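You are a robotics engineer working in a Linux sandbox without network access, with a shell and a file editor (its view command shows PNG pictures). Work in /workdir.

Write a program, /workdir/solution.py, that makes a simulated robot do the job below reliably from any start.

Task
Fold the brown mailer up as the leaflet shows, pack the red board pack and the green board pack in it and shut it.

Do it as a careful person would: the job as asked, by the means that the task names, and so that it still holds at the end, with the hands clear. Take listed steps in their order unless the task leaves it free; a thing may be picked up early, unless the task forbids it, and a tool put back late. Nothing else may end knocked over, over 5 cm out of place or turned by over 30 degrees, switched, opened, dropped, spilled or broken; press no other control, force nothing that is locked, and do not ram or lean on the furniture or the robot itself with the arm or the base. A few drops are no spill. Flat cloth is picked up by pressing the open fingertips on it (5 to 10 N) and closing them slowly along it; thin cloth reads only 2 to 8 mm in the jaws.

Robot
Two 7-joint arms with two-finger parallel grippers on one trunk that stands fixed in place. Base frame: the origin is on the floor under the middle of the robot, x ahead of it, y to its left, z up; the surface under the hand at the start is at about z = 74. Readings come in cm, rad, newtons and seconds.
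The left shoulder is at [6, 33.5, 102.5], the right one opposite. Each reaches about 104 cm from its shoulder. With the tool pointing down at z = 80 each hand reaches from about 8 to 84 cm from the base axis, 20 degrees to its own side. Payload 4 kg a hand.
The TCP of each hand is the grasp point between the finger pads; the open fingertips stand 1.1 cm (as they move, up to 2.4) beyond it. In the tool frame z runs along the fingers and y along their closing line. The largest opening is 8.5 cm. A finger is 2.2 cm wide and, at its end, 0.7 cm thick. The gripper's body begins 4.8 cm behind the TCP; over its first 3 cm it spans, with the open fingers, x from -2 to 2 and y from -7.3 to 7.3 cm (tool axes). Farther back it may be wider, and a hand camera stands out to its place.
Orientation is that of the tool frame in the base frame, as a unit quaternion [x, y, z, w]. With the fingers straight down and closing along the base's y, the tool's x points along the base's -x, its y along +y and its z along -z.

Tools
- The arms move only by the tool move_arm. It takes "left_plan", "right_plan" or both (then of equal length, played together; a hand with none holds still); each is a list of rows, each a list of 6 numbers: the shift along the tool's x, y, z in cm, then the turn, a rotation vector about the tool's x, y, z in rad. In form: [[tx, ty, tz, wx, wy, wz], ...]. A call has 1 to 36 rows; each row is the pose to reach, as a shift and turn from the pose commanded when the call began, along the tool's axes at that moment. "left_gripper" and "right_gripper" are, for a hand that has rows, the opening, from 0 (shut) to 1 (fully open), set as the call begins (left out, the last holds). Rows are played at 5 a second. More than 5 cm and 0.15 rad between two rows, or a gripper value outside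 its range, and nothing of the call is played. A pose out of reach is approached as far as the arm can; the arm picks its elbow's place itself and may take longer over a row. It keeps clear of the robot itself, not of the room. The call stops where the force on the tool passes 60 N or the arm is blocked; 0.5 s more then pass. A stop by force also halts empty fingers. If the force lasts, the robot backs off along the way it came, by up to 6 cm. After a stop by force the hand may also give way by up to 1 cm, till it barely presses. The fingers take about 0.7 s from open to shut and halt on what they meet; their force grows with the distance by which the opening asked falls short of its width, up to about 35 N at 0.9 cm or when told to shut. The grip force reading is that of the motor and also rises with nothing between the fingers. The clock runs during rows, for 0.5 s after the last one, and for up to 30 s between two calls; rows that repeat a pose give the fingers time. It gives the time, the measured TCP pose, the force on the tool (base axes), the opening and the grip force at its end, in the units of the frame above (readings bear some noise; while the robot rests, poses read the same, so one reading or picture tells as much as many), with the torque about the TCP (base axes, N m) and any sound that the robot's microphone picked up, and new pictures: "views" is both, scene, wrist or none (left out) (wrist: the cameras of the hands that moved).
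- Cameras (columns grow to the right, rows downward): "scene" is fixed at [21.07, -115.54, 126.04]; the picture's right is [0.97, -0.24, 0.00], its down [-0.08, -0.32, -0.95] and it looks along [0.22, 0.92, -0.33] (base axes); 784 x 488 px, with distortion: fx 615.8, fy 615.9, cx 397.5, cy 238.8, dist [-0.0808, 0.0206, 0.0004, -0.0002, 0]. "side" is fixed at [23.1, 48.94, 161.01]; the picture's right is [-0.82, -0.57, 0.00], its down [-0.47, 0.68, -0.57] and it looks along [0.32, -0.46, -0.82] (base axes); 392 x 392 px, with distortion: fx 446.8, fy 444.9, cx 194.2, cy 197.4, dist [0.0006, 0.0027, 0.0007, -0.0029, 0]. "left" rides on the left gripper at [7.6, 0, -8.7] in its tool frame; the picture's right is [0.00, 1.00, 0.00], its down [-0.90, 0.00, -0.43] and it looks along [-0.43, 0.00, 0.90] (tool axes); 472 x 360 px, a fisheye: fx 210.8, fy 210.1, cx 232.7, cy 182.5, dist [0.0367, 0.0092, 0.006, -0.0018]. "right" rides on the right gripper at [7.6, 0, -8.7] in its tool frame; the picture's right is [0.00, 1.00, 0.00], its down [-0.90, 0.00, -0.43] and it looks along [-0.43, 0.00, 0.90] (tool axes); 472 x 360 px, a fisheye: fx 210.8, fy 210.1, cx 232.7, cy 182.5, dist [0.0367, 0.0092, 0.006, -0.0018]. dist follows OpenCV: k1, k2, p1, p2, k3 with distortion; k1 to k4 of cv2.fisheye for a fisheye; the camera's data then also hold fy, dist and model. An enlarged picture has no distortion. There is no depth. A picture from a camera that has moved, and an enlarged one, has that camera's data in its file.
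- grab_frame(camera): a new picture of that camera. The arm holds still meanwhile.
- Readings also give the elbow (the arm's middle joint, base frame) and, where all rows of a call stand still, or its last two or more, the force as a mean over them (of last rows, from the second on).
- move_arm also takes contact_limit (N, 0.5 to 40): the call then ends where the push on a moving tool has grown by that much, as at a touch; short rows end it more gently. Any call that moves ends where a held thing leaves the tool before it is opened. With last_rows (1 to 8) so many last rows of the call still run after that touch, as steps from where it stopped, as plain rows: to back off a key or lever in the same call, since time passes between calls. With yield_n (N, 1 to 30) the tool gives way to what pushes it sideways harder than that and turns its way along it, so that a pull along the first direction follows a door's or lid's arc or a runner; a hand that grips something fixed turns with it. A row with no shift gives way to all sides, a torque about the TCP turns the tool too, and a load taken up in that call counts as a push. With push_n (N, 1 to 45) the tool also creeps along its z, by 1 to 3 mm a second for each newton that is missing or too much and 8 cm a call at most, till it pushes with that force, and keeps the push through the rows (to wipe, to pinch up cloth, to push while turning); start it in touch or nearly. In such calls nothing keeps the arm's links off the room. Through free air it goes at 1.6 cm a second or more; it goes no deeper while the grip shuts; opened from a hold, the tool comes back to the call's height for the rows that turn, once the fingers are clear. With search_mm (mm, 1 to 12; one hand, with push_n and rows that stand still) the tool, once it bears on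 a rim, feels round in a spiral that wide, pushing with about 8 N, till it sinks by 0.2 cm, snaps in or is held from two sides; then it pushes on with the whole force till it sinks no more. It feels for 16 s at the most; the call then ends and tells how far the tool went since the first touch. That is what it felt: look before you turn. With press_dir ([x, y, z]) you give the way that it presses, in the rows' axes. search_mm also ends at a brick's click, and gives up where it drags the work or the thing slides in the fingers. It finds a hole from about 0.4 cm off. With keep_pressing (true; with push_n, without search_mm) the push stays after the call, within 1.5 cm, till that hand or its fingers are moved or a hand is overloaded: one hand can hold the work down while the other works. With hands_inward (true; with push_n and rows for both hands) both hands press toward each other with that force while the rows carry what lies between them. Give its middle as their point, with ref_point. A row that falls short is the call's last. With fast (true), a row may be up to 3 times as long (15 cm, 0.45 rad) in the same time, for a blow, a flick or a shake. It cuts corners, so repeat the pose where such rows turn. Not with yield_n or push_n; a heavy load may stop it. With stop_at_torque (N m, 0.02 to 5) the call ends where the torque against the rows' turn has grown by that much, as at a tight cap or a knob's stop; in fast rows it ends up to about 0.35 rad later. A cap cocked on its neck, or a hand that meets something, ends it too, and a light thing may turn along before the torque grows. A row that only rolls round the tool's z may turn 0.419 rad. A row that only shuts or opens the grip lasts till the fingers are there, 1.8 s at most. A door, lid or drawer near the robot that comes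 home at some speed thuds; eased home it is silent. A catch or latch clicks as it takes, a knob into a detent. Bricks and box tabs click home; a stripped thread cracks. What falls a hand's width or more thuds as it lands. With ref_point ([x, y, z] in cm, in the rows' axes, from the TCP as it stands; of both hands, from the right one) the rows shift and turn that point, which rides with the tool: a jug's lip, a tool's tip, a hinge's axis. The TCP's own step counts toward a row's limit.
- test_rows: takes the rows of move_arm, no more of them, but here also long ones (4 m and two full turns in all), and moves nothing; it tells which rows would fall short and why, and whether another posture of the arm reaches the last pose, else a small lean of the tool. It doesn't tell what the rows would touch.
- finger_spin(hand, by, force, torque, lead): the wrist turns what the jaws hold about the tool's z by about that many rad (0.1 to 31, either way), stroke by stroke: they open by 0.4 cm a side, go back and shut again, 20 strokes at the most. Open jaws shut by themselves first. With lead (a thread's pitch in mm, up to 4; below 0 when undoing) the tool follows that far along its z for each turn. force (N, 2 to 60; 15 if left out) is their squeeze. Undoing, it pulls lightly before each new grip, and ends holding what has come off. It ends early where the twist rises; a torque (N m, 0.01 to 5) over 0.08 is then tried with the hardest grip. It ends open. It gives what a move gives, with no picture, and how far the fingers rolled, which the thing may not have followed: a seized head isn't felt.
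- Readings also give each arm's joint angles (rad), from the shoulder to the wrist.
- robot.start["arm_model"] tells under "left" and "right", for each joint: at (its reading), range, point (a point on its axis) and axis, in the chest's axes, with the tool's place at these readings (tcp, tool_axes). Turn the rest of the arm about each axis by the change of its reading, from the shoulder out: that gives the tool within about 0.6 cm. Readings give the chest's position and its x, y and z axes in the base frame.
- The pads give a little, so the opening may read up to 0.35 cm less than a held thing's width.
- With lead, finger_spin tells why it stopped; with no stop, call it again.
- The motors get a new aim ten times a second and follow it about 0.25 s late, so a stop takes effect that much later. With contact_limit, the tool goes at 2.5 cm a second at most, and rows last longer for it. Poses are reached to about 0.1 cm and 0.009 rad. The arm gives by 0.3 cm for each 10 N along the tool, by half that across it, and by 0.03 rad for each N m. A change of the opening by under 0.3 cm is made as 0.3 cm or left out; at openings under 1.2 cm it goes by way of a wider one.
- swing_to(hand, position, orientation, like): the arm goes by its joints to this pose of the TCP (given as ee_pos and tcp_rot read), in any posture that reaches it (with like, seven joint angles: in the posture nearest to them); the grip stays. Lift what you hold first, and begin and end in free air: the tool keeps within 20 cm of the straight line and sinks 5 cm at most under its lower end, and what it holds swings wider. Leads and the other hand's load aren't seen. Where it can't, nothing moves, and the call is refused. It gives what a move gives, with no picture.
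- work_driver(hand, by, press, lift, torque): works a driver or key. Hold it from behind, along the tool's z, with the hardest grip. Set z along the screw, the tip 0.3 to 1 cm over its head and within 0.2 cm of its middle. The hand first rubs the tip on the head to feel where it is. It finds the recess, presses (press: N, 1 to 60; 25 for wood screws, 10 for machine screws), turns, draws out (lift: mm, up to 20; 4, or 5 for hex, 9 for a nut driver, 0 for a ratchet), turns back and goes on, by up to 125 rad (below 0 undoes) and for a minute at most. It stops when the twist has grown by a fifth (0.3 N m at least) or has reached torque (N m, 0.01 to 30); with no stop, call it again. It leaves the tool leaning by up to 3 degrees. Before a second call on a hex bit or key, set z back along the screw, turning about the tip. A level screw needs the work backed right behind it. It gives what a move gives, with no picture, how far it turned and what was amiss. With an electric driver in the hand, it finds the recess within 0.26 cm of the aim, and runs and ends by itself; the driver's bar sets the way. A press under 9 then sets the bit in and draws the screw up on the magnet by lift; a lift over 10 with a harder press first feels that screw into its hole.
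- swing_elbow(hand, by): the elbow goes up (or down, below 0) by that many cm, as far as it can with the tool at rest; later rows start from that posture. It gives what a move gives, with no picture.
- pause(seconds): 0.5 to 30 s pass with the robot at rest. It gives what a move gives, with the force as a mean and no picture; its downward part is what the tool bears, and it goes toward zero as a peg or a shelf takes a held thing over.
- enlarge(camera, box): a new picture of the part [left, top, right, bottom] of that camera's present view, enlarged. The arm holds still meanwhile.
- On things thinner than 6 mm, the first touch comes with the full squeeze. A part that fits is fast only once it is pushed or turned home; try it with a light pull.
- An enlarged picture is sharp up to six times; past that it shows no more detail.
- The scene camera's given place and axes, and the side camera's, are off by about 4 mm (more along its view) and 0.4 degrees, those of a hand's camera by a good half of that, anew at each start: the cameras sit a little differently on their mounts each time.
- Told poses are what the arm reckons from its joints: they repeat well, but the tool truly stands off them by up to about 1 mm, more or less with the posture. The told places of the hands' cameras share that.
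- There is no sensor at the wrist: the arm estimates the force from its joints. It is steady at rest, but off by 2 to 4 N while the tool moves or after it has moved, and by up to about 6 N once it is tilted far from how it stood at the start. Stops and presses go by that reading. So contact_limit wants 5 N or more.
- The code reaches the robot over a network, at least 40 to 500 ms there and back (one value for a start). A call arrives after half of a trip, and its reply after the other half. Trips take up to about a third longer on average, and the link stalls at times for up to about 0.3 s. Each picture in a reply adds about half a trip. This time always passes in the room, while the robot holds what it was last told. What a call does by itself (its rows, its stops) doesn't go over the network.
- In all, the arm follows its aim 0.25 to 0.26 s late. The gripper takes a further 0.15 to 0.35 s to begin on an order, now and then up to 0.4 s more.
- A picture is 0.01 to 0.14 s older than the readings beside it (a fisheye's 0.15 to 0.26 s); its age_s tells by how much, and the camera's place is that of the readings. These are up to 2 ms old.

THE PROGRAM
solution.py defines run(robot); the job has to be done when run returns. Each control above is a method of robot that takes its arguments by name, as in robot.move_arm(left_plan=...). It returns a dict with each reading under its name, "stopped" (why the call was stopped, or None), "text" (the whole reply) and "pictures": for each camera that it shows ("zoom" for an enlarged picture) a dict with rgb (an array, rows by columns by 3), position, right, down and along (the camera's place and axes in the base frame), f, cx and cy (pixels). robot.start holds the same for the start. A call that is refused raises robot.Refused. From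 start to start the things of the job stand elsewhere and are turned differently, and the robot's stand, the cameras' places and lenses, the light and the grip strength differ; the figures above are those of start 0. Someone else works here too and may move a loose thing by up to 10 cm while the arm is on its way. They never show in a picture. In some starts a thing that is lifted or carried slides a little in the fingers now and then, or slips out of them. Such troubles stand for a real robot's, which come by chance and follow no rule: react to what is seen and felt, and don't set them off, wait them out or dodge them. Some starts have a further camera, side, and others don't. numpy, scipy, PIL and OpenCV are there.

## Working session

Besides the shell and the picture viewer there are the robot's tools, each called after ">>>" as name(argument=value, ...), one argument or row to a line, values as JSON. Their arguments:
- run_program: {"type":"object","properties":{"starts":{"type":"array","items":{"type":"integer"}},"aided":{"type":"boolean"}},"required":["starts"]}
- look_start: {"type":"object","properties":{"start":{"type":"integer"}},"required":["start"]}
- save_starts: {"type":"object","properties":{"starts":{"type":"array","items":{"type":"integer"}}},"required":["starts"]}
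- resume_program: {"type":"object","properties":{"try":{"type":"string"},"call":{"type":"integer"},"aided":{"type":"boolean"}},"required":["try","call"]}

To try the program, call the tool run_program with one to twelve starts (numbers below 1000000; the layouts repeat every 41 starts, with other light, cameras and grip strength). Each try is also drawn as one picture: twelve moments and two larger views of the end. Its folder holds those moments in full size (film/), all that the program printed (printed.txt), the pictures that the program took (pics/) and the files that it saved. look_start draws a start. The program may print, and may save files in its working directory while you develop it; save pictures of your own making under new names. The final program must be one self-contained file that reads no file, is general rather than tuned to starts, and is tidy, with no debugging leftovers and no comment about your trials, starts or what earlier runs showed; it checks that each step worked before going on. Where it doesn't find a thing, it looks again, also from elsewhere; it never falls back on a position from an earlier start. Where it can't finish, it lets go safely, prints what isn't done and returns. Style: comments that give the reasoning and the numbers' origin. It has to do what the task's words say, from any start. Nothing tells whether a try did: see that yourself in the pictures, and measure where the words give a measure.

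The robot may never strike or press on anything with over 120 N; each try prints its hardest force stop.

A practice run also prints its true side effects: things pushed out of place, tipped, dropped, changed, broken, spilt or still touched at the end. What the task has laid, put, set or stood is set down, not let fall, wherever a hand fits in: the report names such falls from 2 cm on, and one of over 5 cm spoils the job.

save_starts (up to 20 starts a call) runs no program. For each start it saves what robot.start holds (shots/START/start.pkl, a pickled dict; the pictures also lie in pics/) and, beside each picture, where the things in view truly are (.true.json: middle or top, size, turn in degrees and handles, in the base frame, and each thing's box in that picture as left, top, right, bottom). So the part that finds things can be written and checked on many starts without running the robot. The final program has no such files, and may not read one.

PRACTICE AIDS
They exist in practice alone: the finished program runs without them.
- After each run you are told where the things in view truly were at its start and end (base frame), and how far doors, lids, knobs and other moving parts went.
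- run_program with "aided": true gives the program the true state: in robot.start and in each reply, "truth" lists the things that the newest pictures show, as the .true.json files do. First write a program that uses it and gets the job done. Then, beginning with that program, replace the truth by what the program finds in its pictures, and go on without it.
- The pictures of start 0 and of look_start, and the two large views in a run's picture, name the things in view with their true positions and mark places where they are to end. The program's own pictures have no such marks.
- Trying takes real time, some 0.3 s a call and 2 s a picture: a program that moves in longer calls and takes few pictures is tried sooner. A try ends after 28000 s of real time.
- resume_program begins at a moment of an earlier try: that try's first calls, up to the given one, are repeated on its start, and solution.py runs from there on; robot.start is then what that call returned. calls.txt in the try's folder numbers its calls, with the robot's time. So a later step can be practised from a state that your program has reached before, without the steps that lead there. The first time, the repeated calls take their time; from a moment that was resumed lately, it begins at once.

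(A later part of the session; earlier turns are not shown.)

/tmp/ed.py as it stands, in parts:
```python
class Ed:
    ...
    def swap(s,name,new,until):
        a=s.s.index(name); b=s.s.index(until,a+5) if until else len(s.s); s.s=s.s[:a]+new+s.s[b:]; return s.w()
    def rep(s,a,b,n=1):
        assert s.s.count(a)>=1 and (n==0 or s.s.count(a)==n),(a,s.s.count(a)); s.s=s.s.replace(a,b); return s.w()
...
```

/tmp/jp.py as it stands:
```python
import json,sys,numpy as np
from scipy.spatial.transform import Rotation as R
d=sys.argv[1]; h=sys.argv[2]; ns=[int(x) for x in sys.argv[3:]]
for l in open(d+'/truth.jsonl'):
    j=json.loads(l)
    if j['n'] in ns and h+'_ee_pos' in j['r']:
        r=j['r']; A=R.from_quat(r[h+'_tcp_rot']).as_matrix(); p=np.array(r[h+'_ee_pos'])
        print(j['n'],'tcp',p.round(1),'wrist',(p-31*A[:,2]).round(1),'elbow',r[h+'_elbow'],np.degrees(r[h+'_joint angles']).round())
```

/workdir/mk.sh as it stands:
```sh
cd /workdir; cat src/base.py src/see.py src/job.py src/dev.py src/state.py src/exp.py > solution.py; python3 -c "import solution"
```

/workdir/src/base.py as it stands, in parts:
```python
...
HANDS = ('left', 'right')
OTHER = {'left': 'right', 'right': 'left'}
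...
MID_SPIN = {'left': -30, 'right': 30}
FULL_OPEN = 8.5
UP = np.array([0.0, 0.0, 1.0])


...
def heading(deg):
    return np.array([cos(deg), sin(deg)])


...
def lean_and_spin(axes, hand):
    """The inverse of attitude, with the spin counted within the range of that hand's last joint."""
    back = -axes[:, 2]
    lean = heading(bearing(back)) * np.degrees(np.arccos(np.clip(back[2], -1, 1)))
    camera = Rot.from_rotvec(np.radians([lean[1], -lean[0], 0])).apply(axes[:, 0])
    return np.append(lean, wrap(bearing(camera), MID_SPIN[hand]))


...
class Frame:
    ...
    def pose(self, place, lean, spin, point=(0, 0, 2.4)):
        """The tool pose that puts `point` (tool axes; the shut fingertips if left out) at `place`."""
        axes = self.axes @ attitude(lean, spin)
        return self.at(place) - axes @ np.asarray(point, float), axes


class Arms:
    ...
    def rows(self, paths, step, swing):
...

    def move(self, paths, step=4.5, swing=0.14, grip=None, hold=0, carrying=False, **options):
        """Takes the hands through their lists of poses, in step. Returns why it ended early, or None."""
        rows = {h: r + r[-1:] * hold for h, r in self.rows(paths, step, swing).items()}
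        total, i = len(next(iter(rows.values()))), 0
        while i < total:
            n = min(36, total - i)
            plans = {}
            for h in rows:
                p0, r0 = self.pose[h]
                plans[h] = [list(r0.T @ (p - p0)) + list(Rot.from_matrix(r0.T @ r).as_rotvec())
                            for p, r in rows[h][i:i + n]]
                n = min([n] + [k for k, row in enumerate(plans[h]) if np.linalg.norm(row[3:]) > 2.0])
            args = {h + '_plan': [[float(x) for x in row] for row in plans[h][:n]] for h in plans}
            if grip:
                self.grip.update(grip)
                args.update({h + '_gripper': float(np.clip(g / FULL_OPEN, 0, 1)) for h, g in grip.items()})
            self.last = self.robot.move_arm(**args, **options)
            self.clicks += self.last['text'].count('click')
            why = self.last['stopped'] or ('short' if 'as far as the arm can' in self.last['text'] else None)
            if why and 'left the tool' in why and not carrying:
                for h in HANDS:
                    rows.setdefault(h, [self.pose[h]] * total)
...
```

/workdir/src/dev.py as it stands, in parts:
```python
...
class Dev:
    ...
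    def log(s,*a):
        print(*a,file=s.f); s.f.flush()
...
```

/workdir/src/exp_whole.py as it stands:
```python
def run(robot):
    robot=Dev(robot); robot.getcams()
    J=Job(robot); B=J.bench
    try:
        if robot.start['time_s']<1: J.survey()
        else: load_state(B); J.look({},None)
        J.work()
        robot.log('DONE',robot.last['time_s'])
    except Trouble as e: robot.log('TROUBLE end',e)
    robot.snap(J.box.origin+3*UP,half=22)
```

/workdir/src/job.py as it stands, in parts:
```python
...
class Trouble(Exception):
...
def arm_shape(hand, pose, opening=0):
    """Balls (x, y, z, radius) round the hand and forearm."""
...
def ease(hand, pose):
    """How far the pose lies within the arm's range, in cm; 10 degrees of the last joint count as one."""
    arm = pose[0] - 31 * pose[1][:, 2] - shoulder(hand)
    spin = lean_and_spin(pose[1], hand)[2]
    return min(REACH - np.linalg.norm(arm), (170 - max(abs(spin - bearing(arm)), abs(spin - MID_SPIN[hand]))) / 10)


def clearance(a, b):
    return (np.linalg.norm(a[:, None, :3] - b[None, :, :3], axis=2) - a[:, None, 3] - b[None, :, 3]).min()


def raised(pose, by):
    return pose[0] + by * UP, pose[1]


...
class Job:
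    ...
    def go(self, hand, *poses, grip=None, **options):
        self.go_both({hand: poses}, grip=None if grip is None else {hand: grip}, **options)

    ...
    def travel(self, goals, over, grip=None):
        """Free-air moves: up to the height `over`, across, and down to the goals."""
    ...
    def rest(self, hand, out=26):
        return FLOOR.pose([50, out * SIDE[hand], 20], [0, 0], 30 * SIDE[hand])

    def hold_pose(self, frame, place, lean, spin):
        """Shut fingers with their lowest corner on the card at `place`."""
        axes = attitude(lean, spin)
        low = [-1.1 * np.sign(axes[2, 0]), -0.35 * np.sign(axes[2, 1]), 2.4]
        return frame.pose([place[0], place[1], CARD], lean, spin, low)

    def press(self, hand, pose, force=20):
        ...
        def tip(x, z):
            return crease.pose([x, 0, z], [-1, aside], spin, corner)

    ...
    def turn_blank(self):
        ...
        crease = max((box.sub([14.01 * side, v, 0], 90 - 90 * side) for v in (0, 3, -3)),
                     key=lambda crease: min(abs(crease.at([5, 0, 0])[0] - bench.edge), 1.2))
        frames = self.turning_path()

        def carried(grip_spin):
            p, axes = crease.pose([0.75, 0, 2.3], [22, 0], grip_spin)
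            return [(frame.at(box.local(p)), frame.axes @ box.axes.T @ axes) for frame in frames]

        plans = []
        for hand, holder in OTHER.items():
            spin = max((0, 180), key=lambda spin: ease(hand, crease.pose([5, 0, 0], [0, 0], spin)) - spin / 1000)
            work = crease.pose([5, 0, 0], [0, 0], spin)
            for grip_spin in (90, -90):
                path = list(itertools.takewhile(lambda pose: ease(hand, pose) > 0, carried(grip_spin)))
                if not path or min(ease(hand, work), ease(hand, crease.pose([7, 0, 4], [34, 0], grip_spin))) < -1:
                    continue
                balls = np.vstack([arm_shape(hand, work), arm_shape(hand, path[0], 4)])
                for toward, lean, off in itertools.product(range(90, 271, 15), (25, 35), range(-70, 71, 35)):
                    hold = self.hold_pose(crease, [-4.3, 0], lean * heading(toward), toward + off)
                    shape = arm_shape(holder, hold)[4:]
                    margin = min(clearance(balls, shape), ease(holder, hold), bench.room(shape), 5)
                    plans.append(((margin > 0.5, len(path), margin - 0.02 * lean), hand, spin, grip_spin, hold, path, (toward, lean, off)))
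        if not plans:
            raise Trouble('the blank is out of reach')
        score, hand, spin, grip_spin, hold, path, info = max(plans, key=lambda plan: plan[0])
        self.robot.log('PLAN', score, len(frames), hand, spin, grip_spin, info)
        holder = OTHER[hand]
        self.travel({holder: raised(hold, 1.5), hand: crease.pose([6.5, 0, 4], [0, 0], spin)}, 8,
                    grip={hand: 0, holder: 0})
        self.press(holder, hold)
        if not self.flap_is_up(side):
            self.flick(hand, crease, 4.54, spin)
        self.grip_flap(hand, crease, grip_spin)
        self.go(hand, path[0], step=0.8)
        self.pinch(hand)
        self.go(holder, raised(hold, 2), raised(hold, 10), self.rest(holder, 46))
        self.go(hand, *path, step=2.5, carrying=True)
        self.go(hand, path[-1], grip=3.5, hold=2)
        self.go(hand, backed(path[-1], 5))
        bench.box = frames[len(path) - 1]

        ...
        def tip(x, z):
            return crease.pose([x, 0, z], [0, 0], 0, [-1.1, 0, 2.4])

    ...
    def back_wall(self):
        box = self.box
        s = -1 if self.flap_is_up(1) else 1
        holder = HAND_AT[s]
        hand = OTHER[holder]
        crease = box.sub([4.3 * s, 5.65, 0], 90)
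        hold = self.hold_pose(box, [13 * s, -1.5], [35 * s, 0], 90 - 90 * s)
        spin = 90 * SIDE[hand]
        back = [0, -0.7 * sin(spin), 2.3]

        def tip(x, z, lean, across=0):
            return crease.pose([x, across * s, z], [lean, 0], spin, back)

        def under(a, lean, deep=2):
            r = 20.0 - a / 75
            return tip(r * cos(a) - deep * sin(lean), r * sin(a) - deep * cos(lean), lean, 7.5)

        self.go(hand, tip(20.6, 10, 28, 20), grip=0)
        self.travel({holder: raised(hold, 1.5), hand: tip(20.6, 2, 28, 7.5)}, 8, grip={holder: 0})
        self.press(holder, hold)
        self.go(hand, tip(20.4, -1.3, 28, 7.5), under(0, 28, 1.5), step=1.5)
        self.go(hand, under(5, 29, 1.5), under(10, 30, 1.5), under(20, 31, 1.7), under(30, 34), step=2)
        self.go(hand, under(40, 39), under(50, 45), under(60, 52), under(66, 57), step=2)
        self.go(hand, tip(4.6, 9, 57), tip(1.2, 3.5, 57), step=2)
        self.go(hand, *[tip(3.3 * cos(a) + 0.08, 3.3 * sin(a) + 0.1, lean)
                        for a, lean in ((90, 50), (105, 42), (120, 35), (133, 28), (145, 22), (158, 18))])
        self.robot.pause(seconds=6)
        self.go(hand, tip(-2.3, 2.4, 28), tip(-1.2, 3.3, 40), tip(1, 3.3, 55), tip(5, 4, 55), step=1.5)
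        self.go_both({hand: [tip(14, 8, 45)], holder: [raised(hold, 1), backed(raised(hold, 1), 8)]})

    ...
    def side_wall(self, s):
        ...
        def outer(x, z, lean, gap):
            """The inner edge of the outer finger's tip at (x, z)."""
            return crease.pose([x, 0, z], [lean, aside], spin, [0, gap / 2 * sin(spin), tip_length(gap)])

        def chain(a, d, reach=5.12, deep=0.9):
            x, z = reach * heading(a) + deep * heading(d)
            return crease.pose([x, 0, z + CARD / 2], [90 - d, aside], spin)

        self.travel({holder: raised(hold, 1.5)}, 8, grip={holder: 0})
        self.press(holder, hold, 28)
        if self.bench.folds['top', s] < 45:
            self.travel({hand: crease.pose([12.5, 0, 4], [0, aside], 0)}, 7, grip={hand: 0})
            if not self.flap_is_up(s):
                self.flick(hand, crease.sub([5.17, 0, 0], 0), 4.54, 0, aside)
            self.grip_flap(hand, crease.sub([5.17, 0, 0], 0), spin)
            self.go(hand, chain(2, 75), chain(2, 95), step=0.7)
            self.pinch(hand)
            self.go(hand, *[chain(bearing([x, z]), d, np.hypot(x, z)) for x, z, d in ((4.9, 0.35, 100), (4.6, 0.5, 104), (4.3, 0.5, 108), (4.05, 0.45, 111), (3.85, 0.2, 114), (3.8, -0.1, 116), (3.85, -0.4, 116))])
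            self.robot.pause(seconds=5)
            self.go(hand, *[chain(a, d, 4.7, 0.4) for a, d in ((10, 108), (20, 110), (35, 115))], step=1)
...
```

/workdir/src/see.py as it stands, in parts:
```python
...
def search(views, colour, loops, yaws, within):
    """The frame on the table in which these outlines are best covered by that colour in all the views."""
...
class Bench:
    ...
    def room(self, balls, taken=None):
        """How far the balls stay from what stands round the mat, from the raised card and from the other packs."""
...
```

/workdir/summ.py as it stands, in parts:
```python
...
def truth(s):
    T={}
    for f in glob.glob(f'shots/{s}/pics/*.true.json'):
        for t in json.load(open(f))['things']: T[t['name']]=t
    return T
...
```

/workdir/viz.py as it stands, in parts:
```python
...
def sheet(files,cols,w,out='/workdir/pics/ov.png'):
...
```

```bash
cd /workdir && cp src/exp_whole.py src/exp.py && cat ed.py && python3 - <<'E'
from ed import Ed
Ed('base.py').rep('''    def move(self, paths, step=4.5''','''    def plan(self, hand, rows):
        """The poses as move_arm takes them: shifts and turns from the pose now commanded."""
        p0, r0 = self.pose[hand]
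        return [np.append(r0.T @ (p - p0), Rot.from_matrix(r0.T @ r).as_rotvec()).tolist() for p, r in rows]

    def reached(self, hand, poses):
        """How many of the poses, one after the other, the robot says that it can reach."""
        ends = [len(self.rows({hand: poses[:k + 1]}, 100, 1.2)[hand]) for k in range(len(poses))]
        plan = self.plan(hand, self.rows({hand: poses}, 100, 1.2)[hand][:MAX_ROWS])
        short = re.search(r'short: row (\\d+)', self.robot.test_rows(**{hand + '_plan': plan})['text'])
        return sum(end < (int(short.group(1)) if short else MAX_ROWS + 1) for end in ends)

    def move(self, paths, step=4.5''').rep('''            n = min(36, total - i)
            plans = {}
            for h in rows:
                p0, r0 = self.pose[h]
                plans[h] = [list(r0.T @ (p - p0)) + list(Rot.from_matrix(r0.T @ r).as_rotvec())
                            for p, r in rows[h][i:i + n]]
                n = min([n] + [k for k, row in enumerate(plans[h]) if np.linalg.norm(row[3:]) > 2.0])
            args = {h + '_plan': [[float(x) for x in row] for row in plans[h][:n]] for h in plans}
''','''            plans = {h: self.plan(h, rows[h][i:i + MAX_ROWS]) for h in rows}
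            n = min([MAX_ROWS, total - i] + [k for plan in plans.values() for k, row in enumerate(plan)
                                             if np.linalg.norm(row[3:]) > 2.0])
            args = {h + '_plan': plan[:n] for h, plan in plans.items()}
''').rep("FULL_OPEN = 8.5\n","FULL_OPEN = 8.5\nMAX_ROWS = 36\n")
j=Ed('job.py')
j.swap('''        plans = []
        for hand, holder in OTHER.items():''','''        plans = []
        for hand, holder in OTHER.items():
            holds = []
            for toward, lean, off in itertools.product(range(90, 271, 15), (25, 35), range(-70, 71, 35)):
                hold = self.hold_pose(crease, [-4.3, 0], lean * heading(toward), toward + off)
                shape = arm_shape(holder, hold)[4:]
                holds.append((min(ease(holder, hold), bench.room(shape)), shape, lean, hold))
            for spin, grip_spin in itertools.product((0, 180), (90, -90)):
                work, scoop = crease.pose([5, 0, 0], [0, 0], spin), crease.pose([7, 0, 2], [34, 0], grip_spin)
                path = list(itertools.takewhile(lambda pose: ease(hand, pose) > 0, carried(grip_spin)))
                own = min(ease(hand, work), ease(hand, scoop))
                if not path or own < -1 or abs(lean_and_spin(work[1], hand)[2] - lean_and_spin(scoop[1], hand)[2]) > 120:
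                    continue
                balls = np.vstack([arm_shape(hand, work), arm_shape(hand, path[0], 4)])
                margin, hold = max(((min(free, clearance(balls, shape), 5) - 0.02 * lean, hold)
                                    for free, shape, lean, hold in holds), key=lambda option: option[0])
                plans.append(((margin > -0.2, len(path), min(margin, 3) + min(own, 3)), hand, spin, grip_spin, hold,
                              [raised(work, 8), work, scoop], path))
        self.travel({h: self.rest(h, 40) for h in HANDS}, 20)
        for score, hand, spin, grip_spin, hold, approach, path in sorted(plans, key=lambda plan: plan[0], reverse=True):
            stops = [*range(0, len(path) - 1, 3), len(path) - 1]
            reached = self.arms.reached(hand, approach + [path[k] for k in stops]) - len(approach)
            self.robot.log('PLAN', np.round(score, 1), len(frames), hand, spin, grip_spin, reached, len(stops))
            if reached > len(stops) / 2:
                path = path[:stops[reached - 1] + 1]
                break
        else:
            raise Trouble('the blank is out of reach')
''','''        holder = OTHER[hand]
        self.travel({holder: raised(hold, 1.5), hand: crease.pose([6.5''')
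j.rep('''        self.go(hand, tip(20.6, 10, 28, 20), grip=0)
        self.travel({holder: raised(hold, 1.5), hand: tip(20.6, 2, 28, 7.5)}, 8, grip={holder: 0})''','''        self.travel({holder: raised(hold, 1.5), hand: tip(20.6, 2, 28, 7.5)}, 8, grip={hand: 0, holder: 0})''')
j.rep('''        self.travel({holder: raised(hold, 1.5), hand: crease.pose([6.5, 0, 4], [0, 0], spin)}, 8,
                    grip={hand: 0, holder: 0})
        self.press(holder, hold)
''','''        self.travel({holder: raised(hold, 1.5)}, 8, grip={holder: 0})
        self.press(holder, hold)
        self.travel({hand: crease.pose([6.5, 0, 4], [0, 0], spin)}, 8, grip={hand: 0})
''')
E
./mk.sh; grep -n "left the tool" runs/03[3-9]*/log.txt runs/04*/log.txt | sed 's/|.*the thing/ .. /' | cut -c1-330 | head -20
```

```text
class Ed:
    def __init__(s,f): s.f='/workdir/src/'+f; s.s=open(s.f).read()
    def swap(s,name,new,until):
        a=s.s.index(name); b=s.s.index(until,a+5) if until else len(s.s); s.s=s.s[:a]+new+s.s[b:]; return s.w()
    def rep(s,a,b,n=1):
        assert s.s.count(a)>=1 and (n==0 or s.s.count(a)==n),(a,s.s.count(a)); s.s=s.s.replace(a,b); return s.w()
    def add(s,t): s.s+=t; return s.w()
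    def w(s): open(s.f,'w').write(s.s); return s
runs/033_start0/log.txt:69:70 move side_w L[52.2,7.1,78.0] f[1,0,-1] o1.52 R[51.2,-5.2,76.8] f[-3,-1,2] o0.0 | [50.7,-1.0,74.1] y86 t0 F82 B82 lbe91 lfe94 rbe89 rfe89 lo0 lt1 ro89 rt61 ri104 rw0 stopped in row 3 (left hand): the held thing left the tool; the commanded pose is now the measured one
runs/035_start0/log.txt:97:98 move pack L[45.9,21.6,83.4] f[0,0,-1] o4.33 R[50.0,-26.0,96.3] f[0,0,1] o2.5 | [50.5,-1.0,74.1] y89 t0 B89 L-1 T1 rbe90 rfe90 lo89 lt89 ro89 rt89 ri90 lw-1 rw-1 stopped in row 4 (left hand): the held thing left the tool; the commanded pose is now the measured one
runs/040_start12/log.txt:206:222 move side_w L[55.8,5.8,76.8] f[0,2,2] o0.0 R[56.2,-6.3,76.7] f[1,-1,1] o1.96 | [55.1,1.6,74.1] y92 t0 F90 B87 lbe89 lfe90 rbe90 rfe90 lo89 lt80 li91 ro89 rt90 ri89 stopped in row 2 (right hand): the held thing left the tool; the commanded pose is now the measured one
runs/040_start12/log.txt:229:247 move lid_fl L[49.9,7.8,89.4] f[1,3,-2] o1.28 R[58.6,-7.2,78.3] f[2,-2,0] o0.64 | [55.0,1.3,74.4] y92 t2 F90 B90 L1 T-2 lbe90 lfe90 lo90 lt91 li90 rt90 lw0 rw151 stopped in row 7 (left hand): the held thing left the tool; the commanded pose is now the measured one
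```

```bash
cd /workdir && ./lg 35_start0 x pack | head -40; python3 - <<'E'
import json
for l in open('/workdir/runs/035_start0/truth.jsonl'):
    j=json.loads(l)
    if 93<=j['n']<=103:
        print(j['n'],j['r'].get('time_s'),[(t['name'][:3],t['centre'],t['yaw'],t.get('tilt')) for t in j['truth'] if 'pack' in t['name']])
E
```

```text
93 360.6 [('red', [43.7, 27.6, 75.0], 54.0, 0), ('gre', [41.0, -28.1, 75.0], -8.0, 0)]
94 364.1 [('red', [43.7, 27.6, 75.0], 54.0, 0), ('gre', [41.0, -28.1, 75.0], -8.0, 0)]
95 368.5 [('red', [43.7, 27.6, 75.0], 54.0, 0), ('gre', [41.0, -28.1, 75.0], -8.0, 0)]
96 370.0 [('red', [43.7, 27.6, 75.0], 54.0, 0), ('gre', [41.0, -28.1, 75.0], -8.0, 0)]
97 372.0 [('red', [43.6, 27.6, 75.0], 54.0, 0), ('gre', [41.0, -28.1, 75.0], -8.0, 0)]
98 373.8 [('red', [44.1, 27.5, 75.0], 55.0, 0), ('gre', [41.0, -28.1, 75.0], -8.0, 0)]
99 376.8 [('red', [44.1, 27.5, 75.0], 55.0, 0), ('gre', [41.0, -28.1, 75.0], -8.0, 0)]
100 378.8 [('red', [44.1, 27.5, 75.0], 55.0, 0), ('gre', [41.0, -28.1, 75.0], -8.0, 0)]
101 380.1 [('red', [44.1, 27.5, 75.0], 55.0, 0), ('gre', [41.0, -28.1, 75.0], -8.0, 0)]
102 382.1 [('red', [44.1, 27.5, 75.0], 55.0, 0), ('gre', [41.0, -28.1, 75.0], -8.0, 0)]
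103 384.2 [('red', [44.1, 27.5, 75.0], 55.0, 0), ('gre', [41.0, -28.1, 75.0], -8.0, 0)]Traceback (most recent call last):
  File "/workdir/./lg", line 5, in <module>
    d=sorted(glob.glob('runs/*'))[-1] if not a or a[0]=='-' else sorted(glob.glob('runs/*_start'+a[0][1:]))[-1] if a[0][0]=='s' else glob.glob('runs/%03d_start%s'%(int(a[0].split('_')[0]),(a[0]+'_*').split('_')[1]))[0]
                                                                                                                                     ~~~~~~~~~~~~~~~~~~~~~~~~~~~~~~~~~~~~~~~~~~~~~~~~~~~~~~~~~~~~~~~~~~~~~~~~~~~~~~~~~~^^^
IndexError: list index out of range
```

>>> run_program(
  starts=[18,2,6,14],
  aided=true,
)

```text
start 18: the program ran to its end; ended at 68 s after 39 calls; force stops 0; side effects: none; picture: runs/044_start18/film.png
truly, at the start (base frame, cm): brown mailer middle [48.7, -4.5, 74.1], turned 59.0 degrees; red board pack middle [44.8, 27.5, 75.0], turned -95.0 degrees; brown mailer inside top [48.4, -4.2, 74.2], turned 59.0 degrees; green board pack middle [53.4, -22.8, 75.0], turned 98.0 degrees; brown mailer left front ear middle [49.8, -17.9, 74.1], turned to -0.0 degrees (shut 90.0, open 0.0); brown mailer left outer wall middle [43.0, -14.1, 74.1], turned to -0.0 degrees (shut 90.0, open 0.0); brown mailer left wall top middle [41.7, -16.3, 74.1], turned to 0.0 degrees (shut 90.0, open 0.0); brown mailer left inner wall middle [40.4, -18.5, 74.1], turned to 0.0 degrees (shut 90.0, open 0.0); brown mailer front wall middle [55.5, -8.5, 74.1], turned to 0.0 degrees (shut 90.0, open 0.0); brown mailer right inner wall middle [57.1, 9.6, 74.1], turned to 0.0 degrees (shut 90.0, open 0.0); brown mailer right back ear middle [47.7, 9.0, 74.1], turned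 to 0.0 degrees (shut 90.0, open 0.0); brown mailer right wall top middle [55.8, 7.4, 74.1], turned to 0.0 degrees (shut 90.0, open 0.0); brown mailer right outer wall middle [54.5, 5.2, 74.1], turned to -0.0 degrees (shut 90.0, open 0.0); brown mailer left back ear middle [36.4, -9.9, 74.1], turned to 0.0 degrees (shut 90.0, open 0.0); brown mailer right lid wing middle [39.9, 12.1, 74.1], turned to 0.0 degrees (shut 90.0, open 0.0); leaflet middle [76.0, 6.5, 87.3], turned -84.0 degrees
truly, at the end (base frame, cm): brown mailer middle [48.7, -4.5, 74.1], turned 59.0 degrees; red board pack middle [44.6, 33.5, 75.0], turned -95.0 degrees; brown mailer inside top [48.4, -4.2, 74.2], turned 59.0 degrees; green board pack middle [53.4, -22.8, 75.0], turned 98.0 degrees; brown mailer left front ear middle [49.8, -17.9, 74.1], turned to -0.0 degrees (shut 90.0, open 0.0); brown mailer left inner wall middle [40.4, -18.5, 74.1], turned to 0.0 degrees (shut 90.0, open 0.0); brown mailer left wall top middle [41.7, -16.3, 74.1], turned to 0.0 degrees (shut 90.0, open 0.0); brown mailer left outer wall middle [43.0, -14.1, 74.1], turned to -0.0 degrees (shut 90.0, open 0.0); brown mailer right back ear middle [47.7, 9.0, 74.1], turned to 0.0 degrees (shut 90.0, open 0.0); brown mailer right lid wing middle [39.9, 12.1, 74.1], turned to 0.0 degrees (shut 90.0, open 0.0); brown mailer right inner wall middle [57.1, 9.6, 74.1], turned to 0.0 degrees (shut 90.0, open 0.0); brown mailer front wall middle [55.5, -8.5, 74.1], turned to 0.0 degrees (shut 90.0, open 0.0); brown mailer right wall top middle [55.8, 7.4, 74.1], turned to 0.0 degrees (shut 90.0, open 0.0); brown mailer left back ear middle [36.4, -9.9, 74.1], turned to 0.0 degrees (shut 90.0, open 0.0); brown mailer right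 outer wall middle [54.5, 5.2, 74.1], turned to -0.0 degrees (shut 90.0, open 0.0); leaflet middle [76.0, 6.5, 87.3], turned -84.0 degrees
truly, parts that move: brown mailer left front ear turns from 90 (shut) to 0 (open) degrees: -0 at the start, -0 to -0 on the way, -0 at the end; brown mailer left outer wall turns from 90 (shut) to 0 (open) degrees: -0 at the start, -0 to -0 on the way, -0 at the end; brown mailer left wall top turns from 90 (shut) to 0 (open) degrees: 0 at the start, 0 to 0 on the way, 0 at the end; brown mailer left inner wall turns from 90 (shut) to 0 (open) degrees: 0 at the start, 0 to 0 on the way, 0 at the end; brown mailer front wall turns from 90 (shut) to 0 (open) degrees: 0 at the start, 0 to 0 on the way, 0 at the end; brown mailer right inner wall turns from 90 (shut) to 0 (open) degrees: 0 at the start, 0 to 0 on the way, 0 at the end; brown mailer right back ear turns from 90 (shut) to 0 (open) degrees: 0 at the start, 0 to 0 on the way, 0 at the end; brown mailer right wall top turns from 90 (shut) to 0 (open) degrees: 0 at the start, 0 to 0 on the way, 0 at the end

start 2: the program ran to its end; ended at 112 s after 56 calls; force stops 0; side effects: none; picture: runs/044_start2/film.png
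truly, at the start (base frame, cm): brown mailer middle [44.7, 13.1, 74.1], turned 21.0 degrees; red board pack middle [55.1, 44.5, 75.0], turned -110.0 degrees; brown mailer inside top [44.5, 13.4, 74.2], turned 21.0 degrees; green board pack middle [52.7, -15.8, 75.0], turned 47.0 degrees; brown mailer left front ear middle [37.2, 1.9, 74.1], turned to -0.0 degrees (shut 90.0, open 0.0); brown mailer left outer wall middle [34.2, 9.1, 74.1], turned to -0.0 degrees (shut 90.0, open 0.0); brown mailer left wall top middle [31.8, 8.2, 74.1], turned to 0.0 degrees (shut 90.0, open 0.0); brown mailer left inner wall middle [29.4, 7.3, 74.1], turned to 0.0 degrees (shut 90.0, open 0.0); brown mailer front wall middle [47.5, 5.7, 74.1], turned to 0.0 degrees (shut 90.0, open 0.0); brown mailer left back ear middle [31.6, 16.4, 74.1], turned to 0.0 degrees (shut 90.0, open 0.0); brown mailer right lid wing middle [48.1, 31.5, 74.1], turned to 0.0 degrees (shut 90.0, open 0.0); brown mailer tuck flap middle [36.5, 34.9, 74.1], turned to -0.0 degrees (shut 90.0, open 0.0); brown mailer lid middle [39.1, 27.8, 74.1], turned to -0.0 degrees (shut 90.0, open 0.0); brown mailer back wall middle [41.9, 20.5, 74.1], turned to -0.0 degrees (shut 90.0, open 0.0); brown mailer right front ear middle [57.8, 9.7, 74.1], turned to -0.0 degrees (shut 90.0, open 0.0); brown mailer right back ear middle [52.2, 24.2, 74.1], turned to 0.0 degrees (shut 90.0, open 0.0)
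truly, at the end (base frame, cm): brown mailer middle [50.0, 0.1, 74.1], turned 84.0 degrees; red board pack middle [55.1, 44.5, 75.0], turned -110.0 degrees; brown mailer inside top [49.6, 0.2, 74.2], turned 84.0 degrees; green board pack middle [60.6, -22.1, 75.0], turned 47.0 degrees; brown mailer left inner wall middle [48.3, -15.6, 75.7], turned to 29.5 degrees (shut 90.0, open 0.0); brown mailer right inner wall middle [51.8, 16.4, 74.2], turned to 0.1 degrees (shut 90.0, open 0.0); brown mailer right wall top middle [51.5, 13.8, 74.1], turned to 0.1 degrees (shut 90.0, open 0.0); brown mailer left wall top middle [48.5, -13.6, 74.2], turned to 7.2 degrees (shut 90.0, open 0.0); brown mailer right outer wall middle [51.2, 11.3, 74.1], turned to 0.3 degrees (shut 90.0, open 0.0); brown mailer left outer wall middle [48.8, -11.0, 74.1], turned to 0.9 degrees (shut 90.0, open 0.0); brown mailer right front ear middle [58.9, 10.2, 74.1], turned to 0.3 degrees (shut 90.0, open 0.0); brown mailer left front ear middle [56.5, -11.7, 74.1], turned to 0.2 degrees (shut 90.0, open 0.0); brown mailer right back ear middle [43.4, 11.9, 74.1], turned to 0.3 degrees (shut 90.0, open 0.0); brown mailer left back ear middle [41.0, -10.0, 74.1], turned to 0.2 degrees (shut 90.0, open 0.0); brown mailer front wall middle [57.9, -0.7, 74.1], turned to 0.2 degrees (shut 90.0, open 0.0); brown mailer right lid wing middle [35.1, 11.5, 74.1], turned to 0.1 degrees (shut 90.0, open 0.0)
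truly, parts that move: brown mailer left front ear turns from 90 (shut) to 0 (open) degrees: -0 at the start, -0 to 0.2 on the way, 0.2 at the end; brown mailer left outer wall turns from 90 (shut) to 0 (open) degrees: -0 at the start, -0.1 to 0.9 on the way, 0.9 at the end; brown mailer left wall top turns from 90 (shut) to 0 (open) degrees: 0 at the start, 0 to 19.4 on the way, 7.2 at the end; brown mailer left inner wall turns from 90 (shut) to 0 (open) degrees: 0 at the start, -0.2 to 55.3 on the way, 29.5 at the end; brown mailer front wall turns from 90 (shut) to 0 (open) degrees: 0 at the start, 0 to 0.2 on the way, 0.2 at the end; brown mailer left back ear turns from 90 (shut) to 0 (open) degrees: 0 at the start, 0 to 0.2 on the way, 0.2 at the end; brown mailer right lid wing turns from 90 (shut) to 0 (open) degrees: 0 at the start, 0 to 0.1 on the way, 0.1 at the end; brown mailer tuck flap turns from 90 (shut) to 0 (open) degrees: -0 at the start, -0 to -0 on the way, 0 at the end

start 6: the program ran to its end; ended at 112 s after 64 calls; force stops 0; side effects: none; picture: runs/044_start6/film.png
truly, at the start (base frame, cm): brown mailer middle [58.7, 3.6, 74.1], turned -169.0 degrees; red board pack middle [64.1, 26.3, 75.0], turned -66.0 degrees; brown mailer inside top [58.8, 3.2, 74.2], turned -169.0 degrees; green board pack middle [66.8, -28.7, 75.0], turned -40.0 degrees; brown mailer right lid wing middle [52.2, -14.0, 74.1], turned to 0.0 degrees (shut 90.0, open 0.0); brown mailer front wall middle [57.2, 11.3, 74.1], turned to 0.0 degrees (shut 90.0, open 0.0); brown mailer right front ear middle [46.4, 9.1, 74.1], turned to -0.0 degrees (shut 90.0, open 0.0); brown mailer tuck flap middle [63.1, -19.3, 74.1], turned to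 -0.0 degrees (shut 90.0, open 0.0); brown mailer lid middle [61.7, -11.9, 74.1], turned to -0.0 degrees (shut 90.0, open 0.0); brown mailer right back ear middle [49.4, -6.2, 74.1], turned to 0.0 degrees (shut 90.0, open 0.0); brown mailer right outer wall middle [47.7, 1.4, 74.1], turned to -0.0 degrees (shut 90.0, open 0.0); brown mailer left front ear middle [68.0, 13.3, 74.1], turned to -0.0 degrees (shut 90.0, open 0.0); brown mailer right wall top middle [45.2, 0.9, 74.1], turned to -0.0 degrees (shut 90.0, open 0.0); brown mailer right inner wall middle [42.7, 0.5, 74.1], turned to -0.0 degrees (shut 90.0, open 0.0); brown mailer back wall middle [60.2, -4.2, 74.1], turned to -0.0 degrees (shut 90.0, open 0.0); brown mailer left outer wall middle [69.7, 5.7, 74.1], turned to -0.0 degrees (shut 90.0, open 0.0)
truly, at the end (base frame, cm): brown mailer middle [55.7, -0.3, 74.1], turned 96.0 degrees; red board pack middle [64.1, 26.3, 75.0], turned -66.0 degrees; brown mailer inside top [55.3, -0.4, 74.2], turned 96.0 degrees; green board pack middle [66.8, -28.7, 75.0], turned -40.0 degrees; brown mailer right inner wall middle [54.0, 15.5, 75.5], turned to 32.2 degrees (shut 90.0, open 0.0); brown mailer left inner wall middle [57.4, -16.5, 74.2], turned to 0.1 degrees (shut 90.0, open 0.0); brown mailer right wall top middle [54.2, 13.4, 74.2], turned to 1.3 degrees (shut 90.0, open 0.0); brown mailer left wall top middle [57.2, -14.0, 74.1], turned to 0.1 degrees (shut 90.0, open 0.0); brown mailer left back ear middle [49.1, -12.1, 74.1], turned to 0.3 degrees (shut 90.0, open 0.0); brown mailer left outer wall middle [56.9, -11.5, 74.1], turned to 0.4 degrees (shut 90.0, open 0.0); brown mailer right outer wall middle [54.5, 10.8, 74.1], turned to 1.0 degrees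 (shut 90.0, open 0.0); brown mailer right front ear middle [62.3, 11.5, 74.1], turned to 0.1 degrees (shut 90.0, open 0.0); brown mailer right back ear middle [46.8, 9.8, 74.1], turned to 0.2 degrees (shut 90.0, open 0.0); brown mailer left lid wing middle [40.8, -11.7, 74.1], turned to 0.1 degrees (shut 90.0, open 0.0); brown mailer left front ear middle [64.6, -10.4, 74.1], turned to 0.2 degrees (shut 90.0, open 0.0); brown mailer back wall middle [47.8, -1.2, 74.1], turned to 0.0 degrees (shut 90.0, open 0.0)
truly, parts that move: brown mailer right lid wing turns from 90 (shut) to 0 (open) degrees: 0 at the start, 0 to 0.1 on the way, 0.1 at the end; brown mailer front wall turns from 90 (shut) to 0 (open) degrees: 0 at the start, 0 to 0.1 on the way, 0.1 at the end; brown mailer right front ear turns from 90 (shut) to 0 (open) degrees: -0 at the start, -0 to 0.1 on the way, 0.1 at the end; brown mailer tuck flap turns from 90 (shut) to 0 (open) degrees: -0 at the start, -0 to -0 on the way, 0 at the end; brown mailer lid turns from 90 (shut) to 0 (open) degrees: -0 at the start, -0.1 to -0 on the way, -0.1 at the end; brown mailer right back ear turns from 90 (shut) to 0 (open) degrees: 0 at the start, 0 to 0.2 on the way, 0.2 at the end; brown mailer right outer wall turns from 90 (shut) to 0 (open) degrees: -0 at the start, -0.1 to 1.3 on the way, 1 at the end; brown mailer left front ear turns from 90 (shut) to 0 (open) degrees: -0 at the start, -0 to 0.2 on the way, 0.2 at the end

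start 14: the program ran to its end; ended at 708 s after 328 calls; force stops 0; side effects: none; picture: runs/044_start14/film.png
truly, at the start (base frame, cm): brown mailer middle [68.2, 10.6, 74.1], turned 47.0 degrees; red board pack middle [76.2, 30.7, 75.0], turned 69.0 degrees; brown mailer inside top [67.9, 10.9, 74.2], turned 47.0 degrees; green board pack middle [61.7, -17.2, 75.0], turned 125.0 degrees; brown mailer tuck flap middle [51.2, 26.6, 74.1], turned to -0.0 degrees (shut 90.0, open 0.0); brown mailer left inner wall middle [57.1, -1.2, 74.1], turned to 0.0 degrees (shut 90.0, open 0.0); brown mailer left wall top middle [58.8, 0.6, 74.1], turned to 0.0 degrees (shut 90.0, open 0.0); brown mailer lid middle [56.7, 21.5, 74.1], turned to -0.0 degrees (shut 90.0, open 0.0); brown mailer left outer wall middle [60.6, 2.5, 74.1], turned to -0.0 degrees (shut 90.0, open 0.0); brown mailer left front ear middle [66.4, -2.7, 74.1], turned to -0.0 degrees (shut 90.0, open 0.0); brown mailer left lid wing middle [49.9, 14.6, 74.1], turned to 0.0 degrees (shut 90.0, open 0.0); brown mailer right lid wing middle [63.2, 28.7, 74.1], turned to 0.0 degrees (shut 90.0, open 0.0); brown mailer left back ear middle [55.0, 8.0, 74.1], turned to 0.0 degrees (shut 90.0, open 0.0); brown mailer back wall middle [62.4, 16.1, 74.1], turned to -0.0 degrees (shut 90.0, open 0.0); brown mailer right back ear middle [70.1, 24.0, 74.1], turned to 0.0 degrees (shut 90.0, open 0.0); brown mailer front wall middle [74.0, 5.2, 74.1], turned to 0.0 degrees (shut 90.0, open 0.0)
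truly, at the end (base frame, cm): brown mailer middle [50.9, 1.2, 74.1], turned 92.0 degrees; red board pack middle [51.1, 4.7, 75.2], turned 92.0 degrees; green board pack middle [51.2, -2.0, 75.2], turned 92.0 degrees; brown mailer right wall top middle [50.6, 9.8, 78.8], turned to 91.2 degrees (shut 90.0, open 0.0); brown mailer right outer wall middle [50.6, 10.0, 76.5], turned to 89.5 degrees (shut 90.0, open 0.0); brown mailer left wall top middle [51.2, -7.5, 78.8], turned to 90.6 degrees (shut 90.0, open 0.0); brown mailer right lid wing middle [50.8, 9.2, 76.9], turned to 87.3 degrees (shut 90.0, open 0.0); brown mailer right inner wall middle [50.7, 9.5, 76.5], turned to 89.1 degrees (shut 90.0, open 0.0); brown mailer right front ear middle [53.8, 9.9, 76.3], turned to 89.5 degrees (shut 90.0, open 0.0); brown mailer right back ear middle [47.5, 9.7, 76.2], turned to 89.5 degrees (shut 90.0, open 0.0); brown mailer left outer wall middle [51.2, -7.7, 76.5], turned to 89.4 degrees (shut 90.0, open 0.0); brown mailer left lid wing middle [51.3, -6.9, 76.9], turned to 87.9 degrees (shut 90.0, open 0.0); brown mailer left back ear middle [48.1, -7.5, 76.2], turned to 89.5 degrees (shut 90.0, open 0.0); brown mailer left inner wall middle [51.2, -7.2, 76.5], turned to 89.2 degrees (shut 90.0, open 0.0); brown mailer left front ear middle [54.4, -7.3, 76.3], turned to 89.5 degrees (shut 90.0, open 0.0); brown mailer lid middle [50.9, 1.2, 78.6], turned to 91.3 degrees (shut 90.0, open 0.0)
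truly, parts that move: brown mailer tuck flap turns from 90 (shut) to 0 (open) degrees: -0 at the start, -4 to 108.8 on the way, 88.1 at the end; brown mailer left inner wall turns from 90 (shut) to 0 (open) degrees: 0 at the start, -26 to 90.6 on the way, 89.2 at the end; brown mailer left wall top turns from 90 (shut) to 0 (open) degrees: 0 at the start, 0 to 133.2 on the way, 90.6 at the end; brown mailer lid turns from 90 (shut) to 0 (open) degrees: -0 at the start, -16.3 to 91.3 on the way, 91.3 at the end; brown mailer left outer wall turns from 90 (shut) to 0 (open) degrees: -0 at the start, -0 to 90.5 on the way, 89.4 at the end; brown mailer left front ear turns from 90 (shut) to 0 (open) degrees: -0 at the start, -26.1 to 155.5 on the way, 89.5 at the end; brown mailer left lid wing turns from 90 (shut) to 0 (open) degrees: 0 at the start, -1.5 to 151.5 on the way, 87.9 at the end; brown mailer right lid wing turns from 90 (shut) to 0 (open) degrees: 0 at the start, 0 to 150.1 on the way, 87.3 at the end
```

```bash
cd /workdir && cat sm; ./sm 44 'TROUBLE|DONE|SEEN|CLICKS|confirm|PLAN|PARK'
```

```text
#!/bin/bash
# sm RUN [pattern]: summary lines of each start of a run
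for d in /workdir/runs/$(printf %03d $1)_*; do echo "== $d" | sed 's|/workdir/runs/||'; grep -E "^(${2:-TROUBLE|DONE})" $d/log.txt | cut -c1-200 | sed 's/, /,/g' | tr '\n' ';'; echo; tail -3 $d/printed.txt; done
== 044_start14
PARK red left (-90,-15) [66.  38.5 74. ] 0.7920271060385247;SEEN 26 q0.99 [-0.11,0.15] 0.3  red0.5;PARK green right (90,15) [ 64. -19.  74.] 0.5192024052026492;SEEN 43 q0.98 [-0.08,0.13] 0.3  red0.5;PLAN [ 1.  18.   3.2] 18 right 180 90 7 7;confirm [-0.01,-0.32,-0.87] 0.94;SEEN 71 q0.96 [-0.11,0.05] 0.5  red0.5;confirm [0.55,0.18,0.32] 0.94;SEEN 89 q0.87 [-0.18,0.05] 0.6  red0.5;confirm [0.03,-0.09,0.25] 0.49;SEEN 108 q0.97 [-0.21,0.12] 0.5  red0.5;confirm [-0.25,0.1,-0.63] 0.61;SEEN 128 q0.94 [-0.17,0.11] 0.7  red0.5;confirm [0.2,-0.23,-0.2] 0.71;SEEN 148 q0.98 [-0.09,0.09] 0.5 front82/87 red0.5;confirm [-0.12,0.01,0.93] 0.76;CLICKS 2;SEEN 188 q0.97 [-0.11,0.11] 0.5  red0.5;confirm [-0.28,0.07,-0.36] 0.86;CLICKS 4;SEEN 223 q0.97 [-0.21,0.06] 0.1  red0.5;confirm [0.13,-0.21,0.45] 0.97;SEEN 247 q0.97 [-0.19,0.04] 0.0  red0.5;confirm [0.15,0.07,0.26] 0.82;SEEN 279 q0.99 [-0.14,0.07] 0.1  red0.5;SEEN 294 q0.99 [-0.17,0.07] 0.2 wing-:92/86;SEEN 309 q0.99 [-0.17,0.08] 0.2 wing-:92/86;confirm [0.02,-0.28,0.53] 0.76;SEEN 326 q0.97 [-0.16,0.08] 0.2  green0.5;DONE 707.4;
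== 044_start18
PARK red left (-90,15) [44.5 33.5 74. ] 0.5;SEEN 36 q0.99 [-0.07,-0.01] -0.1 ;TROUBLE end not found again: red;
== 044_start2
PARK green right (-90,15) [ 60.5 -22.   74. ] 0.5;SEEN 26 q0.98 [-0.04,-0.07] 0.1 wing+:14/0;PLAN [ 1.  21.   1.6] 21 right 180 90 -1 8;PLAN [ 1.  20.   3.2] 21 right 180 -90 8 8;confirm [-0.12,-0.05,-0.37] 0.85;TROUBLE end short;
== 044_start6
PLAN [ 1. 26. -0.] 26 left 180 -90 -1 10;PLAN [ 1.  25.   5.4] 26 left 0 90 -1 9;PLAN [ 1.  25.   3.1] 26 left 180 90 9 9;confirm [0.08,-0.21,-0.44] 0.79;TROUBLE turning short;SEEN 33 q0.98 [-0.07,0.03] 0.2 ;PLAN [ 1. 26. -0.] 26 left 180 -90 -1 10;PLAN [ 1.  25.   5.4] 26 left 0 90 -1 9;PLAN [ 1.  25.   3.1] 26 left 180 90 9 9;confirm [0.05,-0.17,-0.55] 0.82;TROUBLE end short;
```

```bash
cd /workdir && grep -E "^pack" runs/044_start18/log.txt | tr '\n' ';'; echo; ./lg s2 x | tail -8; ./lg s6 x | sed -n '/TURNING/,/TROUBLE/p' | head -12;  ./lg s6 x | tail -8; python3 /tmp/jp.py runs/044_start2 right 48 49 50 51 52 53 54; python3 /tmp/jp.py runs/044_start6 left 53 54 55 56 57 58; ls runs/044_start18/pics | head -40 | tr '\n' ' '
```

```text
pack red [44.71, 27.41, 264.5] 0.7;pack green [53.29, -22.71, 97.05] 0.9;pack red [44.7, 27.4, 85.04] 0.91;pack red [44.51, 34.28, 172.54] 0.47;pack green [53.24, -22.63, 97.13] 0.94;pack red [51.5, 50.5, 90.0] 0.0;pack red [20.5, 13.5, 0.0] 0.0;pack red [20.5, 13.5, 0.0] 0.0;
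49 L:[50.0,46.0,96.3]f[1,1,0] [44.8,13.0] y21 li50 
50 R:[48.1,-16.3,78.6] [50.0,-0.6] y83 lt12 li55 
51 L:[50.0,46.1,96.3] R:o3.47 [50.0,0.1] y84 lt7 li30 
52 L:[50.0,46.0,96.3] R:[47.9,-18.1,83.1] 
53 LOOK L:[50.0,33.5,97.4] R:[47.9,-20.9,92.1] 
54 L:[50.1,22.8,98.3] R:[48.0,-23.3,98.4] 
55 L:[52.8,15.8,98.9]o8.47 R:[50.1,-19.3,98.5]o8.53 right hand out of reach, approached as far as the arm can: row 3 (row 3: joint 6, 7 at its end (1 is at the shoulder); short by 3.3 cm and 0.105 rad)
TROUBLE end short
14 TURNING L:[50.0,40.0,96.5] R:[50.0,-40.1,96.4] 
PLAN [ 1. 26. -0.] 26 left 180 -90 -1 10
PLAN [ 1.  25.   5.4] 26 left 0 90 -1 9
PLAN [ 1.  25.   3.1] 26 left 180 90 9 9
18 R:[50.1,2.4,78.1]o0.0 
confirm [0.08, -0.21, -0.44] 0.79
20 R:[50.1,2.4,76.5]f[0,0,5] 
21 R:[50.1,2.4,76.4]f[-3,-3,17] 
22 L:[38.7,0.7,84.8]o0.0 left hand out of reach, approached as far as the arm can: row 11 (row 11: the arm would meet the other arm; short by 1.1 cm and 0.0 rad)
TROUBLE turning short
35 TURNING L:[50.1,40.0,96.4] R:[50.0,-40.1,96.3]f[1,2,-1] 
PLAN [ 1. 26. -0.] 26 left 180 -90 -1 10
57 L:[43.2,0.6,78.6] R:[50.0,-46.0,96.6]f[0,2,0] [58.7,3.7] y-169 rt10 ri57 
58 L:[53.8,16.3,78.6]f[-1,2,2] R:[50.1,-46.0,96.5] [55.7,0.6] y97 rt8 ri60 
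59 L:[53.8,16.2,78.6]f[0,1,-1]o3.47 [55.7,-0.3] y96 rt1 ri32 
60 L:[53.5,18.2,83.2] 
61 LOOK L:[53.5,20.9,92.3] R:[50.1,-33.4,97.6] 
62 L:[53.5,23.4,98.5] R:[50.1,-22.6,98.5] 
63 L:[54.6,20.9,98.4]o8.51 R:[52.6,-19.2,98.7]o8.48 left hand out of reach, approached as far as the arm can: row 2 (row 2: joint 6, 7 at its end (1 is at the shoulder); short by 1.2 cm and 0.035 rad)
TROUBLE end short
48 tcp [30.   7.5 78.6] wrist [ 19.1   3.3 107.3] elbow [16.4, -9.51, 135.82] [ 67.  38.  -4. 118.  64.  21. -19.]
49 tcp [30.   7.5 78.6] wrist [ 19.2   3.3 107.3] elbow [16.4, -9.51, 135.82] [ 67.  38.  -3. 118.  64.  21. -19.]
50 tcp [ 48.1 -16.3  78.6] wrist [ 46.9 -28.  107.3] elbow [32.59, -31.3, 135.01] [  5.  39.  -3. 113. 137. -30.  25.]
51 tcp [ 48.1 -16.3  78.6] wrist [ 46.9 -28.1 107.3] elbow [32.59, -31.4, 134.98] [  5.  39.  -3. 113. 137. -30.  25.]
52 tcp [ 47.9 -18.1  83.1] wrist [ 46.7 -29.8 111.8] elbow [29.0, -31.6, 137.7] [  5.  33.   1. 112. 141. -37.  21.]
53 tcp [ 47.9 -20.9  92.1] wrist [ 47.4 -26.4 122.6] elbow [21.61, -22.21, 140.11] [ 37.  26.  39. 104. 148. -58. -99.]
54 tcp [ 48.  -23.3  98.4] wrist [ 48.  -23.5 129.4] elbow [21.88, -5.89, 130.5] [  62.   47.   94.   96.  133.  -89. -175.]
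53 tcp [42.5  0.4 77.3] wrist [ 27.3  -2.7 104.1] elbow [32.09, 14.59, 129.9] [ 36.  50. -34. 112.  84.  54. -51.]
54 tcp [43.2  0.6 77.1] wrist [ 30.7  -2.  105.4] elbow [33.79, 17.3, 130.01] [ 31.  50. -36. 109.  79.  50. -41.]
55 tcp [43.2  0.6 78.6] wrist [ 31.7  -1.8 107.3] elbow [33.79, 18.9, 130.81] [ 28.  48. -39. 108.  74.  51. -35.]
56 tcp [43.3  0.5 78.6] wrist [ 31.8  -1.7 107.3] elbow [33.78, 18.99, 130.79] [ 28.  48. -39. 108.  74.  50. -36.]
57 tcp [43.2  0.6 78.6] wrist [ 31.8  -1.7 107.3] elbow [33.78, 18.99, 130.79] [ 28.  48. -39. 108.  74.  50. -36.]
58 tcp [53.8 16.3 78.6] wrist [ 52.4  27.8 107.3] elbow [34.4, 27.7, 133.09] [ 12.  43.   8. 102. 134. -39.  25.]
000_left.json 000_left.png 000_right.json 000_right.png 000_scene.json 000_scene.png 000_side.json 000_side.png 005_left.json 005_left.png 006_right.json 006_right.png 010_left.json 010_left.png 011_right.json 011_right.png 014_left.json 014_left.png 015_right.json 015_right.png 019_left.json 019_left.png 032_left.json 032_left.png 033_right.json 033_right.png 035_left.json 035_left.png 036_right.json 036_right.png 039_left.json 039_left.png 040_right.json 040_right.png 044_left.json 044_left.png 045_right.json 045_right.png 049_zoom.json 049_zoom.png 
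```

```bash
cd /workdir && python3 /tmp/jp.py runs/044_start6 right 22 41 42 43; python3 /tmp/jp.py runs/044_start6 left 22 41 42 43; python3 - <<'E'
import sys; sys.path.insert(0,'/workdir')
from viz import sheet
import cv2
sheet([cv2.imread(f'/workdir/runs/044_start18/pics/{n}.png')[...,::-1] for n in ('032_left','035_left','039_left','044_left')],2,600)
E
cat viz.py | head -20
```

```text
22 tcp [50.1  2.4 76.4] wrist [ 67.2  -3.3 101.7] elbow [39.4, -10.5, 114.61] [ 35.  73.  28.  46. -47.  97. -99.]
41 tcp [50.2  2.4 76.5] wrist [ 67.1  -3.3 101.9] elbow [42.79, -17.6, 115.8] [  23.   72.   -7.   45.  -17.   89. -111.]
42 tcp [50.3  2.4 76.4] wrist [ 67.2  -3.2 101.7] elbow [43.09, -17.89, 115.4] [  23.   72.   -9.   44.  -16.   89. -112.]
43 tcp [50.3  2.4 76.4] wrist [ 67.3  -3.2 101.7] elbow [43.09, -17.91, 115.32] [  23.   72.   -9.   44.  -16.   89. -112.]
22 tcp [38.7  0.7 84.8] wrist [ 38.7   0.8 115.8] elbow [33.2, 25.9, 133.79] [ 16.  43. -45.  99.  37.  54. -88.]
41 tcp [50.  40.  96.5] wrist [ 50.1  39.9 127.5] elbow [21.82, 47.58, 138.71] [-41.  31. -50.  92.  25.  69. -44.]
42 tcp [50.  40.  96.5] wrist [ 50.1  39.9 127.5] elbow [21.82, 47.58, 138.71] [-41.  31. -50.  92.  25.  69. -44.]
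43 tcp [38.3 -0.4 80.5] wrist [ 38.4  -0.3 111.5] elbow [34.6, 23.3, 131.81] [ 20.  46. -41. 100.  39.  49. -91.]
import json,glob,sys,numpy as np,cv2
from PIL import Image
sys.path.insert(0,'/workdir/src')
from base import *
def load(f):
    c=json.load(open(f[:-4]+'.json')); c['rgb']=np.array(Image.open(f).convert('RGB')); return c
def rect(cam,c,yaw,ur,vr,res,z):
    u=np.arange(ur[0],ur[1],res); v=np.arange(vr[1],vr[0],-res)
    U,V=np.meshgrid(u,v); a=np.radians(yaw)
    P=np.stack([c[0]+U*np.cos(a)-V*np.sin(a),c[1]+U*np.sin(a)+V*np.cos(a),U*0+z],-1)
    px,ok=project(cam,P)
    im=cv2.remap(cam['rgb'],px[...,0].astype('f'),px[...,1].astype('f'),cv2.INTER_CUBIC); im[~ok]=0
    return im
def sheet(files,cols,w,out='/workdir/pics/ov.png'):
    ims=[Image.open(f).convert('RGB') if isinstance(f,str) else Image.fromarray(f) for f in files]
    h=max(int(w*i.size[1]/i.size[0]) for i in ims)
    W=Image.new('RGB',(w*cols,h*((len(ims)+cols-1)//cols)))
    from PIL import ImageDraw
    for i,im in enumerate(ims):
        im=im.resize((w,int(w*im.size[1]/im.size[0])),Image.LANCZOS)
```

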